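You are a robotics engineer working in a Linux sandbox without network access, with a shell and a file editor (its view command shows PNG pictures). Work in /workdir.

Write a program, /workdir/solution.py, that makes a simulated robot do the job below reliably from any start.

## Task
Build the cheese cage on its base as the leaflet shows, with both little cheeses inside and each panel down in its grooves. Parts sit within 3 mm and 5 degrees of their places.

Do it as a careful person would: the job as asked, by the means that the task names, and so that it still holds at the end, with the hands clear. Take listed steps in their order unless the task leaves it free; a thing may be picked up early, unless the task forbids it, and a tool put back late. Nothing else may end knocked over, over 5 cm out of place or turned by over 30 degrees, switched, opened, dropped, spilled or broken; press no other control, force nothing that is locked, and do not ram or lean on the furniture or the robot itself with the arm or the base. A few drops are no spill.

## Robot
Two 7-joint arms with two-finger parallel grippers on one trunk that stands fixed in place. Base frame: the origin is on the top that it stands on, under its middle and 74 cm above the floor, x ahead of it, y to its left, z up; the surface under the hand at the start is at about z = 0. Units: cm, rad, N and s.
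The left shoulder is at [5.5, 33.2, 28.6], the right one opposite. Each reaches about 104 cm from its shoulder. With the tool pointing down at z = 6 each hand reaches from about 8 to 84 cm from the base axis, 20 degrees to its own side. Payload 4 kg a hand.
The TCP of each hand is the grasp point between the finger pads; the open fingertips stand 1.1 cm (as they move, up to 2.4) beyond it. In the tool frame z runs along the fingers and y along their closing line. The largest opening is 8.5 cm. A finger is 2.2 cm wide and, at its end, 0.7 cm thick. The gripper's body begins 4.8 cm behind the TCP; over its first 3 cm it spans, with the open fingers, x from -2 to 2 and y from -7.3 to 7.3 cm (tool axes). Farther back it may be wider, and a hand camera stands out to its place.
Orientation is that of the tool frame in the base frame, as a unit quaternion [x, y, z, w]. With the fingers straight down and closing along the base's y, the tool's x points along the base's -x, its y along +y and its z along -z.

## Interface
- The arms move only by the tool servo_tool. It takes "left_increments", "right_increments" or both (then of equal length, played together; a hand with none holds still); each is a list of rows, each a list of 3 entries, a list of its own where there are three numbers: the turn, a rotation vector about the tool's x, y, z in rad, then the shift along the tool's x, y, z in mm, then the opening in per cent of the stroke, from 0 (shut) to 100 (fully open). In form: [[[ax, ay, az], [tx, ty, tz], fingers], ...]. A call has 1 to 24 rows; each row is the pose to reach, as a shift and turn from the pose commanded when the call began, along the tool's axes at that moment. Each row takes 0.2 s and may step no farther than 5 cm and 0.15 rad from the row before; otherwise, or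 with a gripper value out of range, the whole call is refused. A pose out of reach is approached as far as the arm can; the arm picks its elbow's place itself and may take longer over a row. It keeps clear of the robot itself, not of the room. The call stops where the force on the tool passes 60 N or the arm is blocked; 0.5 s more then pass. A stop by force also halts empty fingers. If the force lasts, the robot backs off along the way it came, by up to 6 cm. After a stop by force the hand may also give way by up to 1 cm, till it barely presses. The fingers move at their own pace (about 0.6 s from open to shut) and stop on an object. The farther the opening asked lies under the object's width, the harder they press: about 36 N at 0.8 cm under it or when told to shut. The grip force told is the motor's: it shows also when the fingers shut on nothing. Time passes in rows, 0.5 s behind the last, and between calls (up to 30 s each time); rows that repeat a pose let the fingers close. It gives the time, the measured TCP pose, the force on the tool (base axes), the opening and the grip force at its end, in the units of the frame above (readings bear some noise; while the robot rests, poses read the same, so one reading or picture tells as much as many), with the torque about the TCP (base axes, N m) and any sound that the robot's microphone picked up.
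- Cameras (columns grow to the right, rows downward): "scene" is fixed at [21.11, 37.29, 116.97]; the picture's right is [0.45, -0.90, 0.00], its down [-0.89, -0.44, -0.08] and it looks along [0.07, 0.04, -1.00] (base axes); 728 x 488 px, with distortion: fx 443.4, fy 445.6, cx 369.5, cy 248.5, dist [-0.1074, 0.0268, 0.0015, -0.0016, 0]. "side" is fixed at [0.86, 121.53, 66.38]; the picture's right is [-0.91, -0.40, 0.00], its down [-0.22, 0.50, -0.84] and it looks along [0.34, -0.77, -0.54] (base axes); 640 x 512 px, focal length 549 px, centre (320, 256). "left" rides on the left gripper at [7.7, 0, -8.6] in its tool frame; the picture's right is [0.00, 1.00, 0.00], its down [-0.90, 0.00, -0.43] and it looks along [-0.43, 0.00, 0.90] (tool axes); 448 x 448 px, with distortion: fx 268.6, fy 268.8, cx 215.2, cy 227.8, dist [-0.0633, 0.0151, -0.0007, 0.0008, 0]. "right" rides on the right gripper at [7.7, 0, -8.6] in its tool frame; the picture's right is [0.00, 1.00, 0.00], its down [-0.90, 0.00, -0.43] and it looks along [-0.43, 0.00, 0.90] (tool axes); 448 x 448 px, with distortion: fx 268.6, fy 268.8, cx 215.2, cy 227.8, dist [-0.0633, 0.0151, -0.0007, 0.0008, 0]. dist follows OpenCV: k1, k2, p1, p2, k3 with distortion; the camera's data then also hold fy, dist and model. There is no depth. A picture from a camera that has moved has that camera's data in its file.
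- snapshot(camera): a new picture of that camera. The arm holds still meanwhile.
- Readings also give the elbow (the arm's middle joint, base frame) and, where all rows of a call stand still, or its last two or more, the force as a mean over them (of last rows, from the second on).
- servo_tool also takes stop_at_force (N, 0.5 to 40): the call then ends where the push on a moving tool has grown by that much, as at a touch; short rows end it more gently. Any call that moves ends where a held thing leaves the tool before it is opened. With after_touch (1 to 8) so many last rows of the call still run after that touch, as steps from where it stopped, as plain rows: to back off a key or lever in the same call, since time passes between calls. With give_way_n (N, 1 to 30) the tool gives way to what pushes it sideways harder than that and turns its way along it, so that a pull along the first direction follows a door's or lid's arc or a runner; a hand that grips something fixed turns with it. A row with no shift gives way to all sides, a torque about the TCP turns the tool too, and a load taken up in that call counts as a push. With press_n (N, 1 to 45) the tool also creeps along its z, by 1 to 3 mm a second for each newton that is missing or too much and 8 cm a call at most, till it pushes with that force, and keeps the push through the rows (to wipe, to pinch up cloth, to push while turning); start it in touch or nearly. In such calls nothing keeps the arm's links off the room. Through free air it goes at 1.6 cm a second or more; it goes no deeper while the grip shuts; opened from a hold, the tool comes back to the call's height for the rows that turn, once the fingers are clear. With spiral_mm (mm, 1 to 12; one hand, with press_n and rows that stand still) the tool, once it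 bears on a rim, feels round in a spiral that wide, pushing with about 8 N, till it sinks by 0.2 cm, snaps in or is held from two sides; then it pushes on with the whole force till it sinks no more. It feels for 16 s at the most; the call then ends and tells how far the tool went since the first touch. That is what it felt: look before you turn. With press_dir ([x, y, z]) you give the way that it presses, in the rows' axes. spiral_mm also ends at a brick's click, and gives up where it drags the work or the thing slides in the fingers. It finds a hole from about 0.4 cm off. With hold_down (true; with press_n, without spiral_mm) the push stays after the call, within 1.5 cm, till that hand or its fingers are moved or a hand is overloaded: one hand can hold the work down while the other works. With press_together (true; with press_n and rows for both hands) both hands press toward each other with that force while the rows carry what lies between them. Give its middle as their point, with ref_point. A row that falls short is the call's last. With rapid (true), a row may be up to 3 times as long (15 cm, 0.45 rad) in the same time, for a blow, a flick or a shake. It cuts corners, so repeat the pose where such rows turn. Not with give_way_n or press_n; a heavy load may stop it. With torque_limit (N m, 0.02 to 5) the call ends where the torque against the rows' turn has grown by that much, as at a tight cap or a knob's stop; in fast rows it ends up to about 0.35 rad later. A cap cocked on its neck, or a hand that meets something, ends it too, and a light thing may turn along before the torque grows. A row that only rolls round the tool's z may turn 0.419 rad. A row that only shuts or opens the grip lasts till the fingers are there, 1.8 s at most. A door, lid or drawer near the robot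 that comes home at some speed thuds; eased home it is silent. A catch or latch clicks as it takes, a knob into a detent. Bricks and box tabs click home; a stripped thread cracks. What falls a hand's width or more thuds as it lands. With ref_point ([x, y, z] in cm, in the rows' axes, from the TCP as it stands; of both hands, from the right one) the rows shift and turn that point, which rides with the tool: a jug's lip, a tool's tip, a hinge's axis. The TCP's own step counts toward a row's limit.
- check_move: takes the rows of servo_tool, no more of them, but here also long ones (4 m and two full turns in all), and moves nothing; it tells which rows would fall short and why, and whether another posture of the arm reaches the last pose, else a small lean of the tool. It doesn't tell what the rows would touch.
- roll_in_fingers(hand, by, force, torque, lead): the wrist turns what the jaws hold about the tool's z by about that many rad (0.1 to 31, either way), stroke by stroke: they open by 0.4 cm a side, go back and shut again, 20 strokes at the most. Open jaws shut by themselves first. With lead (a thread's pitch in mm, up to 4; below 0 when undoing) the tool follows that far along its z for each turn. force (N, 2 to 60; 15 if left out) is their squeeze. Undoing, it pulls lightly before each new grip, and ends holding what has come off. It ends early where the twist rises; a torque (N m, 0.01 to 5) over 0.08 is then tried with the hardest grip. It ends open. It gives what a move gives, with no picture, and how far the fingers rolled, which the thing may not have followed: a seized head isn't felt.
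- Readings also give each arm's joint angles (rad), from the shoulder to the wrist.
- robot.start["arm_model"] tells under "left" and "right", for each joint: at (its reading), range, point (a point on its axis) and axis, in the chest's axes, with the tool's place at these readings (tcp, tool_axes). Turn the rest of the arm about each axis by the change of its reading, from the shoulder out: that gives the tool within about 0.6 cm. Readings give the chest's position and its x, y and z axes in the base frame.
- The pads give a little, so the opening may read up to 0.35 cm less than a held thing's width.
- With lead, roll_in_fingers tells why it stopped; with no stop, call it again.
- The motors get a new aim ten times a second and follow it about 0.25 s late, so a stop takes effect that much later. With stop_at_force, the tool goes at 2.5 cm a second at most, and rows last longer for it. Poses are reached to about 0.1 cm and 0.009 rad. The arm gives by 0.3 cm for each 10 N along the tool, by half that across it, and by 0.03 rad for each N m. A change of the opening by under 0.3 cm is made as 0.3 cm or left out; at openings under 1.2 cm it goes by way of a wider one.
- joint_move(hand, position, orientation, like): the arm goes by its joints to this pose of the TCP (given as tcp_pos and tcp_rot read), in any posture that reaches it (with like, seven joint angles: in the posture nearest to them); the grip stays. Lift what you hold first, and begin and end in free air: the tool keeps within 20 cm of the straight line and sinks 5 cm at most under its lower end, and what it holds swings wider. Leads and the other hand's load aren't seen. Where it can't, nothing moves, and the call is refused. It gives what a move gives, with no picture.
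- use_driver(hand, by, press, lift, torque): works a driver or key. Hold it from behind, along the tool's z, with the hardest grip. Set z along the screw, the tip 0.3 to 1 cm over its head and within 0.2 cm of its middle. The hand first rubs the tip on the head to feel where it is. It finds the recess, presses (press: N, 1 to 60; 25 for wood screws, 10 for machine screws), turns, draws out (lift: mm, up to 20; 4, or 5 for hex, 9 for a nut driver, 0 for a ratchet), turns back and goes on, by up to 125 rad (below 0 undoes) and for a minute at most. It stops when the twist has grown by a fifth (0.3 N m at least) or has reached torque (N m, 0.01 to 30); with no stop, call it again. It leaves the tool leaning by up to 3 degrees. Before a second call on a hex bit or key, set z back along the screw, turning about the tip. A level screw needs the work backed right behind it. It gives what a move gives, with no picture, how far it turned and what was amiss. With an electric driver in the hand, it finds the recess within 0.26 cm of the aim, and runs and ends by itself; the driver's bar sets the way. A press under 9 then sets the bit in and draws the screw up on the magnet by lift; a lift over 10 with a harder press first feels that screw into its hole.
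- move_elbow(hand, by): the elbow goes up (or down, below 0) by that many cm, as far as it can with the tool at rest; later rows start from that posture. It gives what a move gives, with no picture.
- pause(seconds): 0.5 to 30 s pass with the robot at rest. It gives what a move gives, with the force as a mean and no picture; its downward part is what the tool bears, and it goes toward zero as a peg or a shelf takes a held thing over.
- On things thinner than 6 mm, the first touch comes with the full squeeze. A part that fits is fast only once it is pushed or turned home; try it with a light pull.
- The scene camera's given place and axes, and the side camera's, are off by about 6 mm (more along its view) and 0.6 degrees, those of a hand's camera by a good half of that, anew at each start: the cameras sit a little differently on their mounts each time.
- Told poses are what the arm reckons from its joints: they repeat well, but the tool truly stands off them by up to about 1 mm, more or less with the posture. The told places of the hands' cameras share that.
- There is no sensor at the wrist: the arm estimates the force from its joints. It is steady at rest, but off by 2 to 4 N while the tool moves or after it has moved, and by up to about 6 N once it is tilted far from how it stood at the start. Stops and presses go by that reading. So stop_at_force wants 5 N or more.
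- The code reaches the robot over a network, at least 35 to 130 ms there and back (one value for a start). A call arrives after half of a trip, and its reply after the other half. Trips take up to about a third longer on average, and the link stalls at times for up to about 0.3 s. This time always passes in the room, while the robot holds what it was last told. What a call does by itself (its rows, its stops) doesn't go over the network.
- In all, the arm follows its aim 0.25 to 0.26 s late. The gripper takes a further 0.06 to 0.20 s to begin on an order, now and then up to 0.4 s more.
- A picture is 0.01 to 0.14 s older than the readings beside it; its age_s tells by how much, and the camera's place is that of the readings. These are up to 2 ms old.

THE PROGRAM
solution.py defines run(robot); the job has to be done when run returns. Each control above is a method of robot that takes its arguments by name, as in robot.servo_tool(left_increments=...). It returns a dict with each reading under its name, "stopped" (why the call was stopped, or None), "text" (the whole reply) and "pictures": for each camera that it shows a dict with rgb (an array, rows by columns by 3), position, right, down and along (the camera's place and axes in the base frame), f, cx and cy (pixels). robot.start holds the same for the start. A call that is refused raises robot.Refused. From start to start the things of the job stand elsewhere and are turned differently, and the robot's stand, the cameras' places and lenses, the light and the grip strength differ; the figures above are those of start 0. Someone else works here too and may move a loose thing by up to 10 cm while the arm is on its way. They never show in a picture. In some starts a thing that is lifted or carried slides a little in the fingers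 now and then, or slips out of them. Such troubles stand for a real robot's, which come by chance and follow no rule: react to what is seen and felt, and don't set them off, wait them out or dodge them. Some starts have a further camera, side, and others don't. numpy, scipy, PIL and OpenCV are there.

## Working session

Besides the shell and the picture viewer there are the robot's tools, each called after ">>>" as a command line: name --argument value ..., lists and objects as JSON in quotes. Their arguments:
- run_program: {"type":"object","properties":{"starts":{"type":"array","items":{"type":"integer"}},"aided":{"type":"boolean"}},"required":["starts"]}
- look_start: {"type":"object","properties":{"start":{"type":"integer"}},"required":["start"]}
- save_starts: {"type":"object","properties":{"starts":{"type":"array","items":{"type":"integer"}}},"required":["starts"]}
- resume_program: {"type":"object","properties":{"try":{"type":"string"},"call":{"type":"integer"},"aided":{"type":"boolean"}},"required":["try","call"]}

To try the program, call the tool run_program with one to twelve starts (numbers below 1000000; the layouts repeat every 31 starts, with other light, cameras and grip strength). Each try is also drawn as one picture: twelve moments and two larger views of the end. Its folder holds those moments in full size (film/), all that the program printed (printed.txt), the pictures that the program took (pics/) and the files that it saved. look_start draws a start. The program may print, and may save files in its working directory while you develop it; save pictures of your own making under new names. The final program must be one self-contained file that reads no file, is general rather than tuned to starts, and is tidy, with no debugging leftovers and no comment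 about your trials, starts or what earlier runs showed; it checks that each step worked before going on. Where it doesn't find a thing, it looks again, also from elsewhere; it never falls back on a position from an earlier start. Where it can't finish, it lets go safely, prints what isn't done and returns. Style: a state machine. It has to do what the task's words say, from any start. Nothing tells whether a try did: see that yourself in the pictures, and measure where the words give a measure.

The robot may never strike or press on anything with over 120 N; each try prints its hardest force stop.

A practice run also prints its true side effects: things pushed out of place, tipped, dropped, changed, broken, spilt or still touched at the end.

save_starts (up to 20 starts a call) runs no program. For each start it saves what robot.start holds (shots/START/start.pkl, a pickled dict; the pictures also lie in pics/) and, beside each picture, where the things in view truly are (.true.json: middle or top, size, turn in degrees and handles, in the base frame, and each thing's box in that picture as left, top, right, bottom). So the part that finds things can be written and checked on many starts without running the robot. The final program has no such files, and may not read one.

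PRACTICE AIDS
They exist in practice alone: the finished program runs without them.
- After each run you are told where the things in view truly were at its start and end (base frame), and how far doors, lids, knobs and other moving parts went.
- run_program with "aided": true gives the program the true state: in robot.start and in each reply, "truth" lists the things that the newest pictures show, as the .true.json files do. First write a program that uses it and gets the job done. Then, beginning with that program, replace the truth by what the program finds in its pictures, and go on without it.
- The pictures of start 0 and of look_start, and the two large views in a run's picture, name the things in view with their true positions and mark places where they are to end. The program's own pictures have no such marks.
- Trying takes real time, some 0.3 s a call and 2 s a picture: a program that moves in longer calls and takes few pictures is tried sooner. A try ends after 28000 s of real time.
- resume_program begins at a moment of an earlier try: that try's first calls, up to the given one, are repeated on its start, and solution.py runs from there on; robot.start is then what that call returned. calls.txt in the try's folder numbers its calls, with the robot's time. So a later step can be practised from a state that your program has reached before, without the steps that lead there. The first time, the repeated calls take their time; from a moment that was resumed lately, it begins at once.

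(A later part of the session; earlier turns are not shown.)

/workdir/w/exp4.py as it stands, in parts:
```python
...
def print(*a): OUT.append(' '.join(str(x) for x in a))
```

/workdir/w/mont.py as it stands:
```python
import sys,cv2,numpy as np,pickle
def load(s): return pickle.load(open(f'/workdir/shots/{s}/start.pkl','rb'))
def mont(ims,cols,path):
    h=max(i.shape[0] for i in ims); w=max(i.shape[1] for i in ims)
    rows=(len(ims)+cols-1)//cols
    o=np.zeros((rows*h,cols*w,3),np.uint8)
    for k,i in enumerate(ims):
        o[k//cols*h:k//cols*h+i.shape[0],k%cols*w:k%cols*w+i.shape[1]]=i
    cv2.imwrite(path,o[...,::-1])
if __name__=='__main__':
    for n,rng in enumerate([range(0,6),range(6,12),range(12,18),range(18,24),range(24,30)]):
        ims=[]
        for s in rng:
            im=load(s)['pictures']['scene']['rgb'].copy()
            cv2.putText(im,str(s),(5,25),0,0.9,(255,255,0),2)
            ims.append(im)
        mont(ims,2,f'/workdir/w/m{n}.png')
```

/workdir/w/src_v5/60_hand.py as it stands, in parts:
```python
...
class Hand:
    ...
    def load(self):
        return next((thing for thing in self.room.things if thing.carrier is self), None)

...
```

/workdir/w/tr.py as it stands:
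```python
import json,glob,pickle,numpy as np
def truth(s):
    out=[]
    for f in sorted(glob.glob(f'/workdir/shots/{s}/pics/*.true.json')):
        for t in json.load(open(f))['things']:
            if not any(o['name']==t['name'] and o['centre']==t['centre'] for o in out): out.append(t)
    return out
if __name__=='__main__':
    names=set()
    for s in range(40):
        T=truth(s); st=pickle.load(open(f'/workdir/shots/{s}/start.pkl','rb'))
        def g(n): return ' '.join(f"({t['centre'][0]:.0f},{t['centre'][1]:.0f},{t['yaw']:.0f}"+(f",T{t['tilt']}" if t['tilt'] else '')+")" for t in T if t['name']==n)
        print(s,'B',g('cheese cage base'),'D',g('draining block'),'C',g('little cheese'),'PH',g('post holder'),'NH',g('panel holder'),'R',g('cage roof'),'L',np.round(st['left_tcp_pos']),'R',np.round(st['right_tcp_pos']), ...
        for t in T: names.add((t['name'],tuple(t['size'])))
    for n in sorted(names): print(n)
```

```bash
cd /workdir; cat w/dev.py; cat w/exp4.py; cat w/lg.sh; grep -n -i "cheese" runs/035_start224/printed.txt | head -40
```

```text
"""offline helpers"""
import sys,glob,json,pickle,os,types,numpy as np,cv2,math
sys.path.insert(0,'/workdir/w')
from mont import mont,load
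from tr import truth
np.set_printoptions(precision=3,suppress=True,linewidth=170)
def source(pat='[0-8]*.py'): return ''.join(open(f).read() for f in sorted(glob.glob('/workdir/w/src/'+pat)))
def module():
    t='/workdir/w/cc%d.tmp'%os.getpid(); f=open(t,'w'); f.write(source()); f.close(); os.replace(t,'/workdir/w/cc.py'); import cc; return cc
def true_things(C,T):
    S={'cheese cage base':(C.BASE,1.55),'grooved post':(C.POST,4.15),'draining block':(C.BLOCK,.9),'little cheese':(C.CHEESE,1.05),'long gauze panel':(C.LONG_PANEL,4.95),'short gauze panel':(C.SHORT_PANEL,4.95),'cage roof':(C.ROOF,2.65),'post holder':(C.POST_HOLDER,1.2),'panel holder':(C.PANEL_HOLDER,1.1)}
    out=[]
    for t in T:
        if t['name'] in S:
            s,z=S[t['name']]; c=t['centre']; out.append(C.Thing(t['name'],s,C.standing(c[0],c[1],math.radians(t['yaw']),(c[2]-z if c[2]-z>.3 else 0))))
    return out
def layout_truth(s):
    """truth of a layout, gathered over all saved starts with it"""
    out=[]
    for d in glob.glob('/workdir/shots/*'):
        k=int(os.path.basename(d))
        if k%31==s%31:
            for t in truth(k):
                if not any(o['name']==t['name'] and np.linalg.norm(np.subtract(o['centre'],t['centre']))<1 for o in out): out.append(t)
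    for holder,kids,z in (('post holder','grooved post',1.2),('panel holder','gauze panel',1.1)):
        k=[t for t in out if kids in t['name']]
        if not any(t['name']==holder for t in out) and len(k)==4:
            c=np.mean([t['centre'] for t in k],0); out.append(dict(name=holder,centre=[c[0],c[1],z],yaw=k[0]['yaw'],tilt=0))
    return out
def surveys():
    return sorted(glob.glob('/workdir/runs/01[01]_start*/out.pkl'),key=lambda p:int(p.split('start')[1].split('/')[0]))
def survey_truth(d):
    out=[]
    for s in d['shots']:
        for t in s['truth'] or []:
            if not any(o['name']==t['name'] and np.linalg.norm(np.subtract(o['centre'],t['centre']))<1 for o in out): out.append(t)
    for holder,kids,z in (('post holder','grooved post',1.2),('panel holder','gauze panel',1.1)):
        k=[t for t in out if kids in t['name']]
        if not any(t['name']==holder for t in out) and len(k)==4:
            c=np.mean([t['centre'] for t in k],0); out.append(dict(name=holder,centre=[c[0],c[1],z],yaw=k[0]['yaw'],tilt=0))
    return out
def survey_views(C,d,cams=('scene','left','right')):
    mounts=dict(mounts_of(C,d),scene=C.Mount(C.told_pose(d['start']['pictures']['scene']))); V=[]
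    chains=[C.Chain(d['start']['arm_model'][h],d['start']['chest position']) for h in ('left','right')]
    for s in d['shots']:
        if s['cam'] not in cams: continue
        k={'left':0,'right':1}.get(s['cam'])
        bl=[] if k is None else [C.Thing('g',C.hand_shape(8.5),s['poses'][k])]
        balls=[C.MAST]
        for j,ch in enumerate(chains):
            *links,tool=ch.balls(s['angles'][j]); balls+=links+[ch.column]+([] if j==k else [C.carry_balls(tool,C.hand_balls(8.5))])
        bl.append(C.Balls(np.vstack(balls)))
        v=C.View(s['pic'],np.eye(4) if k is None else s['poses'][k],mounts[s['cam']],bl); v.cam=s['cam']; v.shot=s; V.append(v)
    for c,m in mounts.items():
        vs=[v for v in V if v.cam==c]
        if vs: m.learn_hue(vs)
    return V,mounts
def shots(run):
    return pickle.load(open(f'/workdir/runs/{run}/out.pkl','rb'))
def NAMES(C): return {'cheese cage base': C.BASE, 'grooved post': C.POST, 'draining block': C.BLOCK, 'little cheese': C.CHEESE, 'long gauze panel': C.LONG_PANEL, 'short gauze panel': C.SHORT_PANEL, 'cage roof': C.ROOF, 'post holder': C.POST_HOLDER, 'panel holder': C.PANEL_HOLDER}
def mounts_of(C,d):
    """finger-calibrated mounts of a recorded run"""
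    if 'M' not in d:
        d['M']={}
        for k,cam in enumerate(('left','right')):
            st=d['start']; p=C.shift(st[cam+'_tcp_pos']); p[:3,:3]=C.Rotation.from_quat(st[cam+'_tcp_rot']).as_matrix()
            m=C.Mount(np.linalg.inv(p)@C.told_pose(st['pictures'][cam])); m.first=m.local
            V=[C.View(s['pic'],s['poses'][k],m,[C.Thing('g',C.hand_shape(8.5),s['poses'][k])]) for s in d['shots'] if s['cam']==cam][:6]
            if V: m.share=C.find_seat(V); m.learn_hue(V)
            d['M'][cam]=m
    return d['M']
def replay(C,d,n):
    """view and believed things at the snapshot with call number >= n"""
    s=next(s for s in d['shots'] if s['n']>=n and s['cam']!='scene'); k={'left':0,'right':1}.get(s['cam'])
    v=C.View(s['pic'],s['poses'][k],mounts_of(C,d)[s['cam']],[C.Thing('g',C.hand_shape(round(s['width'][k],1)),s['poses'][k])]); v.shot=s; v.tool=s['poses'][k]; v.width=s['width'][k]
    T=[]
    for name,kind,pose,held in s['things']:
        t=C.Thing(name,NAMES(C)[kind],pose); t.held=held; t.kind=kind; T.append(t)
    return v,T
def true_of(v,t):
    c=[o for o in v.shot['truth'] or [] if o['name']==t.kind]
    return min(c,key=lambda o:np.linalg.norm(t.middle-o['centre'])) if c else None
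class FakeRobot:
    class Refused(Exception): pass
    def __init__(self,d): self.start=d['start']
def job_at(C,d,n):
    """a Job with the beliefs of the snapshot at call >= n (no clutter)"""
    job=C.Job(FakeRobot(d)); v,T=replay(C,d,n); s=v.shot; job.lost=[]
    for k,h in enumerate(job.room.hands):
        h.pose=h.aim=s['poses'][k]; h.angles=s['angles'][k]; h.width=h.opening=s['width'][k]; h.mount=mounts_of(C,d)[h.side]
    job.room.things=T; job.base=next(t for t in T if t.shape is C.BASE); job.hand=job.room.hands[s['cam']=='right']
    for t in T:
        if t.held: t.hand_to(min(job.room.hands,key=lambda h:np.linalg.norm(h.pose[:3,3]-t.middle)))
    job.room.unseen=job.room.clutter
    return job,v
def state_at(C,run,n):
    """the pickled job of a run at the last state entry with call <= n; (state name, job, data)"""
    import io
    d=shots(run); n=max(k for k in d['states'] if k<=n); name,data=d['states'][n]
    CONST={**{('shape',k):s for k,s in NAMES(C).items()},**{('kind',k.name):k for k in C.KINDS}}
    class U(pickle.Unpickler):
        def persistent_load(self,k): return getattr(C,k[1]) if k[0]=='class' else FakeRobot(d) if k[0]=='robot' else d['big'][k[1]] if k[0]=='big' else CONST[tuple(k)]
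    job=U(io.BytesIO(data)).load()
    for k,v in vars(C.Job(FakeRobot(d))).items(): vars(job).setdefault(k,v)
    return name,job,d

# ---- dev only: keep all views, compare with the truth in aided runs
import pickle, time, io, os, re, sys, builtins
KEEP, STATES, BIG, OUT = [], {}, [], []
NAMES = {'cheese cage base': BASE, 'grooved post': POST, 'draining block': BLOCK, 'little cheese': CHEESE, 'long gauze panel': LONG_PANEL, 'short gauze panel': SHORT_PANEL, 'cage roof': ROOF, 'post holder': POST_HOLDER, 'panel holder': PANEL_HOLDER}
CONST = {**{('shape', n): s for n, s in NAMES.items()}, **{('kind', k.name): k for k in KINDS}}
class Pick(pickle.Pickler):
    def persistent_id(self, o):
        if isinstance(o, type) and o.__name__ in globals() and globals()[o.__name__] is o and o.__module__ == Job.__module__: return ('class', o.__name__)
        if isinstance(o, Spy): return ('robot', 0)
        if isinstance(o, (Shape, Kind)):
            for k, v in CONST.items():
                if v is o: return k
        if isinstance(o, np.ndarray) and o.nbytes > 100000:
            if not any(b is o for b in BIG): BIG.append(o)
            return ('big', [b is o for b in BIG].index(True))
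def unpick(data, big, spy):
    class U(pickle.Unpickler):
        def persistent_load(self, k): return globals()[k[1]] if k[0] == 'class' else spy if k[0] == 'robot' else big[k[1]] if k[0] == 'big' else CONST[tuple(k)]
    return U(io.BytesIO(data)).load()
class Spy:
    def __init__(self, robot):
        self.r = robot; self.start = robot.start; self.Refused = robot.Refused; self.job = None; self.n = 0; self.said = set(); self.state = ''; self.carries = 0
    def drop(self, k, share):
        share, tilt = share if isinstance(share, tuple) else (share, 0)
        h = self.job.hand; q = h.angles + share * (np.array(k['like']) - h.angles); g = h.chain.forward(q)[2]
        a = 2.4 * self.n; g[:3, :3] = screw(np.r_[0, 0, 0, tilt * math.cos(a), tilt * math.sin(a), 0])[:3, :3] @ g[:3, :3]
        self.r.joint_move(hand=h.side, position=listed(g[:3, 3]), orientation=listed(Rotation.from_matrix(g[:3, :3]).as_quat()), like=listed(q))
        for f in (min(100, 100 * (h.width + .6) / 8.5), 0): r = self.r.servo_tool(**{h.side + '_increments': [[[0, 0, 0], [0, 0, 0], f]] * 4})
        self.n += 3; r['stopped'] = 'the held thing left the tool (injected)'
        return r
    def fumble(self, k, rows):
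        h = self.job.hand; key = h.side + '_increments'; self.r.servo_tool(**{key: k[key][:rows]})
        for f in (min(100, 100 * (h.width + .4) / 8.5), 0): r = self.r.servo_tool(**{key: [[[0, 0, 0], [0, 0, 0], f]] * 4})
        self.n += 3; r['stopped'] = 'the held thing left the tool (injected)'
        return r
    def __getattr__(self, name):
        def call(**k):
            self.n += 1; self.k = self.__dict__.get('k', 0) + 1 if self.state == 'lift' else 0
            if name == 'servo_tool' and self.k == 2 and isinstance(DROP.get(self.carries), int): self.n -= 1; r = self.fumble(k, DROP.pop(self.carries))
            elif name == 'joint_move' and self.state == 'carry' and self.carries in DROP: self.n -= 1; r = self.drop(k, DROP.pop(self.carries))
            else:
                try: r = getattr(self.r, name)(**k)
                except self.Refused as e:
                    self.n -= 1; print('  refused', name, str(e)[:60]); raise
            if r.get('stopped') and 'as much as was asked' not in r['stopped']: print('   !! call', self.n, name, r['stopped'][:70])
            for line in r['text'].split('\n'):
                if 'sound' in line.lower() or 'thud' in line.lower(): print('   !! call', self.n, line[:150])
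            if name == 'snapshot':
                job = self.job
                KEEP.append(dict(n=self.n, state=self.state, cam=k['camera'], pic=r['pictures'][k['camera']], truth=r.get('truth'), poses=[h.pose for h in job.room.hands], angles=[h.angles for h in job.room.hands],
                                 width=[h.width for h in job.room.hands], mounts=[(h.mount.local, h.mount.table_hue) for h in job.room.hands], things=[(t.name, [n for n in NAMES if NAMES[n] is t.shape][0], t.pose, t.carrier in job.room.hands) for t in job.things]))
                for t in r.get('truth') or []:
                    mine = [o for o in job.things if o.shape is NAMES.get(t['name'])]
                    if mine:
                        o = min(mine, key=lambda o: length(o.middle - t['centre'])); e = np.array(t['centre']) - o.middle
                        key = (t['name'], tuple(t['centre']))
                        if (length(e) > 1.5 or (o.carrier in job.room.hands and length(e) > 0.4)) and key not in self.said:
                            self.said.add(key); print('   ?? call', self.n, t['name'], t['centre'], t['yaw'], t['tilt'], 'err', e, 'HELD' if o.carrier in job.room.hands else '')
            return r
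        return call
_log = log
_read = Hand.read
def read(self, reply):
    _read(self, reply); self.force = np.array(reply[self.side + '_contact_force'])
Hand.read = read
def log(*a):
    if a[0].startswith('['):
        a = a + ('call %d' % SPY.n,); SPY.state = a[0][1:-1]; SPY.carries += SPY.state == 'lift'
        if not SPY.job.views and 'survey' not in vars(SPY.job):
            f = io.BytesIO(); Pick(f).dump(SPY.job); STATES.setdefault(SPY.n, (SPY.state, f.getvalue()))
    _log(*a)
def run(robot):
    global SPY, DROP
    SPY = spy = Spy(robot); t = time.process_time(); start = int(re.findall(r'start(\d+)', os.getcwd())[-1]) if 'start' in os.getcwd() else -1
    DROP = dict(globals().get('DROPS', {}).get(start, {}))
    if 'RESUME' in globals():
        d = pickle.load(open('/workdir/runs/%s/out.pkl' % RESUME[0], 'rb')); name, data = d['states'][RESUME[1]]
        job = unpick(data, d['big'], spy); spy.n = RESUME[1]; spy.start = d['start']; KEEP.extend(s for s in d['shots'][:15]); del d
        for k, v in vars(Job(spy)).items(): vars(job).setdefault(k, v)
        def survey():
            del job.survey; return getattr(job, name)
        job.survey = survey
    else: job = Job(spy)
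    spy.job = job
    try:
        if 'HOOK' in globals(): exec(HOOK)
        job.run()
    except Exception:
        import traceback; OUT.append('CRASH ' + ' / '.join(l.strip() for l in traceback.format_exc().split('\n')[-5:] if '^' not in l)); OUT.append('  ' + traceback.format_exc())
    finally:
        pickle.dump(dict(start=dict(spy.start), shots=KEEP, states=STATES, big=BIG), open('out.pkl', 'wb'))
        text = '\n'.join(OUT); open('log.txt', 'w').write(text)
        _print('placed', len(job.filled), 'misses', sum(l.startswith('[back_off]') for l in OUT), 'cpu %.0f' % (time.process_time() - t), '|', ' | '.join(l.strip()[:100] for l in OUT if not l.startswith(('[', '  ')) or l.startswith('   ') and not (l.startswith('   ??') and 'HELD' in l))[:500])
_print = builtins.print
def print(*a): OUT.append(' '.join(str(x) for x in a))
#!/bin/bash
# lg.sh RUN FROM_CALL TO_CALL
awk -v a=${2:-0} -v b=${3:-9999} '/^\[/{c=$NF} c>=a && c<=b && !/options/ {sub(/^ +/," "); sub(/ call /," "); printf "%s%s", (substr($0,1,1)=="[" && $0 !~ /^\[(release|verify|lift|grasp|insert)/) ? "\n" : " ", substr($0,1,150)} END{print ""}' /workdir/runs/$1/log.txt
1:placed 12 misses 3 cpu 73 | The cheese cage is built.
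```

```bash
cd /workdir/w; cat > t50.py <<'E'
from dev import *
for r in sorted(glob.glob('/workdir/runs/03[3-5]_start*/out.pkl')):
    try: d=pickle.load(open(r,'rb'))
    except Exception as e: print(r,e); continue
    S=[s for s in d['shots'] if s['truth']]
    # last shot with base, block, and two cheeses seated
    for s in S[::-1]:
        T=s['truth']; b=[t for t in T if t['name']=='cheese cage base']; k=[t for t in T if t['name']=='draining block']; c=[t for t in T if t['name']=='little cheese' and abs(t['centre'][2]-4.9)<.3]
        if b and k and len(c)==2:
            b=b[0]; y=math.radians(b['yaw']); R=np.array([[math.cos(y),math.sin(y)],[-math.sin(y),math.cos(y)]])
            o=[R@(np.array(t['centre'][:2])-b['centre'][:2]) for t in k+sorted(c,key=lambda t:(R@np.array(t['centre'][:2]))[0])]
            e=[o[1]-(-2.85,0),o[2]-(2.85,0)]
            print(r.split('/')[-2],'block',o[0].round(2),round(k[0]['yaw']-b['yaw'])%180,'cheese',e[0].round(2),e[1].round(2),'|',np.round([np.linalg.norm(x) for x in e],2),'rel',np.round([np.linalg.norm(x-o[0]) for x in e],2))
            break
E
python3 t50.py; python3 -c "
import pickle
d=pickle.load(open('/workdir/runs/035_start224/out.pkl','rb')); print(d['shots'][-1]['truth'][:3])"; ./lg.sh 035_start224 0 140
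```

```text
033_start205 block [0.07 0.12] 0 cheese [0.13 0.15] [-0.09  0.07] | [0.2  0.11] rel [0.07 0.17]
034_start211 block [-0.2   0.04] 0 cheese [-0.11 -0.04] [-0.09  0.07] | [0.12 0.11] rel [0.11 0.12]
034_start212 block [-0.09  0.11] 1 cheese [-0.08 -0.04] [-0.03 -0.04] | [0.09 0.06] rel [0.16 0.16]
034_start213 block [0.09 0.03] 0 cheese [-0.03  0.07] [-0.04  0.12] | [0.07 0.13] rel [0.13 0.16]
034_start214 block [-0.02  0.1 ] 0 cheese [0.06 0.12] [-0.01  0.09] | [0.14 0.09] rel [0.09 0.01]
034_start215 block [-0.1  -0.01] 0 cheese [-0.06  0.05] [-0.14 -0.06] | [0.07 0.15] rel [0.07 0.07]
034_start216 block [0.09 0.11] 0 cheese [0.04 0.05] [0.05 0.05] | [0.07 0.07] rel [0.07 0.07]
034_start217 block [-0.1   0.01] 0 cheese [ 0.04 -0.  ] [-0.25 -0.08] | [0.04 0.26] rel [0.14 0.17]
034_start218 block [-0.12 -0.07] 0 cheese [-0.04  0.05] [-0.03  0.07] | [0.06 0.08] rel [0.15 0.17]
035_start219 block [0.1  0.02] 0 cheese [-0.01  0.  ] [ 0.01 -0.  ] | [0.01 0.01] rel [0.11 0.09]
035_start220 block [0. 0.] 1 cheese [ 0.03 -0.04] [-0.13  0.03] | [0.06 0.14] rel [0.06 0.14]
035_start221 block [-0.03 -0.09] 179 cheese [-0.06 -0.16] [-0.13 -0.09] | [0.17 0.16] rel [0.07 0.1 ]
035_start222 block [0. 0.] 1 cheese [-0.05  0.  ] [ 0.05 -0.  ] | [0.05 0.05] rel [0.05 0.05]
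035_start223 block [-0.1   0.02] 0 cheese [0.02 0.04] [-0.01  0.06] | [0.05 0.06] rel [0.12 0.1 ]
035_start224 block [0. 0.] 0 cheese [0.17 0.17] [ 0.14 -0.14] | [0.24 0.2 ] rel [0.24 0.2 ]
035_start225 block [0. 0.] 0 cheese [ 0.13 -0.06] [0.07 0.05] | [0.15 0.08] rel [0.15 0.08]
035_start226 block [0.11 0.09] 0 cheese [0.05 0.05] [0.06 0.05] | [0.07 0.07] rel [0.07 0.07]
035_start227 block [0. 0.] 0 cheese [-0.07  0.05] [ 0.07 -0.05] | [0.08 0.08] rel [0.08 0.08]
035_start228 block [0. 0.] 0 cheese [-0.01  0.04] [ 0.01 -0.04] | [0.04 0.04] rel [0.04 0.04]
[{'name': 'cheese cage base', 'centre': [41.5, 4.0, 1.6], 'size': [20.0, 16.0, 3.1], 'yaw': -23.0, 'tilt': 0, 'foot_top_z': [0.0, 3.1]}, {'name': 'grooved post', 'centre': [50.5, 6.1, 6.8], 'size': [2.6, 2.6, 11.7], 'yaw': 157.0, 'tilt': 0, 'foot_top_z': [0.9, 12.6]}, {'name': 'grooved post', 'centre': [46.2, -3.9, 6.8], 'size': [2.6, 2.6, 11.7], 'yaw': 67.0, 'tilt': 0, 'foot_top_z': [0.9, 12.6]}]

[survey]  0  seat left 0.97  seat right 0.98  find roof 0.88+0.91 [15.62 15.92  2.65] 24 t0  find draining block 0.87+0.89 [14.7  -1.97  0.9 ] 19 t0  find base 0.89+0.98 [41.5   3.96  1.29] 157 t0  find post holder 0.84+0.86 0.84+0.75 [ 24.99 -13.14   1.19] 3 t0  find panel holder 0.77+0.82 0.77+0.50 0.77+0.70 0.77+0.49 [67.05 -3.97  1.09] 88 t0  find cheese 0.75+0.90 0.71+0.68 [ 70.47 -25.88   1.05] -0 t0  find cheese 0.71+0.68 [92.85 -0.42  1.05] -0 t0
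[choose]  37  plan right draining block [14.7  -1.97  0.9 ] 19 t0 cost 1.05 lean 0.15  
[gauge] draining block 38  viewpoint 0.44  gauged (0.99 201)
[choose] draining block 41  plan right draining block [14.7  -1.97  0.9 ] 19 t0 cost 0.34 lean 0.15  
[approach] draining block 42  sight (0.90 263)  at [14.66 -1.94  0.9 ] 19 t0 off 0.10 [grasp] draining block 45  sight (0.93 364)  at [14.67 -1.96  0.9 ] 19 t0 off 0.04  shut 5.81 [0.1 1.4 0.4] None [lift] draining block 51  lifted 5.81 [-0.2  1.6 -6. ] None  held 5.81 [-0.06  0.03  0.    0.  ] slid 0.05
[carry] draining block 54
[align] draining block 56  held 5.81 [-0.05  0.02  0.01  0.  ] slid 0.05  base (0.89 285) [ 0.06 -0.01 -0.  ]
[engage] draining block 58 [insert] draining block 59  down [-0.   -0.01  0.03] [ 0.6  0.8 -2.6] True 5.81 [release] draining block 60
[gauge] draining block 63  viewpoint 0.04  gauged (0.92 542)  best (0.96 221)  seated draining block (0.96 221)
[choose] draining block 65  plan right cheese [ 70.47 -25.88   1.05] -0 t0 cost 0.69 lean 0.30  
[inspect] cheese 66  viewpoint 1.21  viewpoint 1.45  lies [ 70.46 -25.72   1.07] -120 t0
[choose] cheese 72  plan right cheese [ 70.46 -25.72   1.07] -120 t0 cost 0.21 lean 0.30  
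[approach] cheese 73  sight (0.69 72)  at [ 70.48 -25.72   1.07] -120 t0 off 0.02 [grasp] cheese 76  sight (0.84 109)  at [ 70.49 -25.77   1.07] -120 t0 off 0.06  shut 4.45 [-0.6  0.  -0.2] None [lift] cheese 85  lifted 4.45 [-1.6  1.8 -1.8] None  held 4.45 [-0.19  0.18  0.   -0.  ] slid 0.37
[carry] cheese 88
[align] cheese 90  held 4.45 [-0.19  0.15 -0.    0.  ] slid 0.04  base (0.88 511) [ 0.03 -0.02  0.  ]
[engage] cheese 92 [insert] cheese 93  down [ 0.01 -0.01 -0.18] [-2.9  0.3  4.7] False 4.45 [release] cheese 94
[gauge] cheese 97  viewpoint 0.06  gauged (0.83 591)  best (0.70 82)  seated cheese (0.70 82)
[choose] cheese 99  plan left cheese [92.85 -0.42  1.05] -0 t0 cost 10.36 lean 0.75  
[gauge] cheese 101  viewpoint 0.38  gauged (0.96 431)
[choose] cheese 105  plan left cheese [92.85 -0.42  1.05] -0 t0 cost 9.60 lean 0.75  
[inspect] cheese 105  viewpoint 1.72  viewpoint 3.71  lies [92.39 -0.32  1.7 ] 179 t17
[choose] cheese 109  plan left cheese [92.39 -0.32  1.7 ] 179 t17 cost 5.78 lean 0.75  
[approach] cheese 109  sight (0.90 85)  at [92.42 -0.31  1.69] 179 t17 off 0.03 [grasp] cheese 113  sight (0.91 128)  at [92.42 -0.34  1.7 ] 179 t17 off 0.03  shut 4.39 [1.1 2.1 1.6] None [lift] cheese 118  lifted 4.39 [0.3 2.2 1.1] None  held 4.39 [ 0.04  0.01 -0.   -0.  ] slid 0.05
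[carry] cheese 121
[align] cheese 123  held 4.39 [ 0.18 -0.18 -0.18 -0.  ] slid 0.62  base (0.85 443) [-0.01 -0.03  0.  ]
[engage] cheese 125 [insert] cheese 126  down [ 0.   -0.01  0.48] [-0.4  1.3  4.7] True 4.39
[back_off] cheese 127  missed at 0.48
[align] cheese 128  held 4.39 [ 0.17 -0.21 -0.18  0.  ] slid 0.04  base (0.84 398) [0.01 0.   0.  ]
[engage] cheese 130 [insert] cheese 131  down [ 0.01 -0.02  0.56] [-1.3  2.1  3.8] True 4.39 [release] cheese 132
[gauge] cheese 135  viewpoint 0.14  gauged (0.87 564)  best (0.49 65)  seated cheese (0.49 65)
[inspect] cheese 137  viewpoint 1.22  viewpoint 1.67  viewpoint 3.07  lies [39.13  5.15  4.91] -0 t0
```

```bash
cd /workdir; cat > w/pp.py <<'E'
import sys,glob,cv2,numpy as np
d=f'/workdir/runs/{sys.argv[1]}/pics/'; a,b=int(sys.argv[2]),int(sys.argv[3]); ims=[]
for p in sorted(glob.glob(d+'*.png')):
    n=int(p.split('/')[-1].split('_')[0])
    if a<=n<=b and 'scene' not in p and 'side' not in p:
        im=cv2.imread(p); cv2.putText(im,p.split('/')[-1],(5,25),0,0.7,(0,255,255),2); ims.append(im)
cols=4; rows=(len(ims)+cols-1)//cols
o=np.zeros((rows*448,cols*448,3),np.uint8)
for k,i in enumerate(ims): o[k//cols*448:k//cols*448+448,k%cols*448:k%cols*448+448]=i
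cv2.imwrite('/workdir/w/a.png',o)
E
python3 w/pp.py 038_start233 86 177
```

```text
(no output)
```

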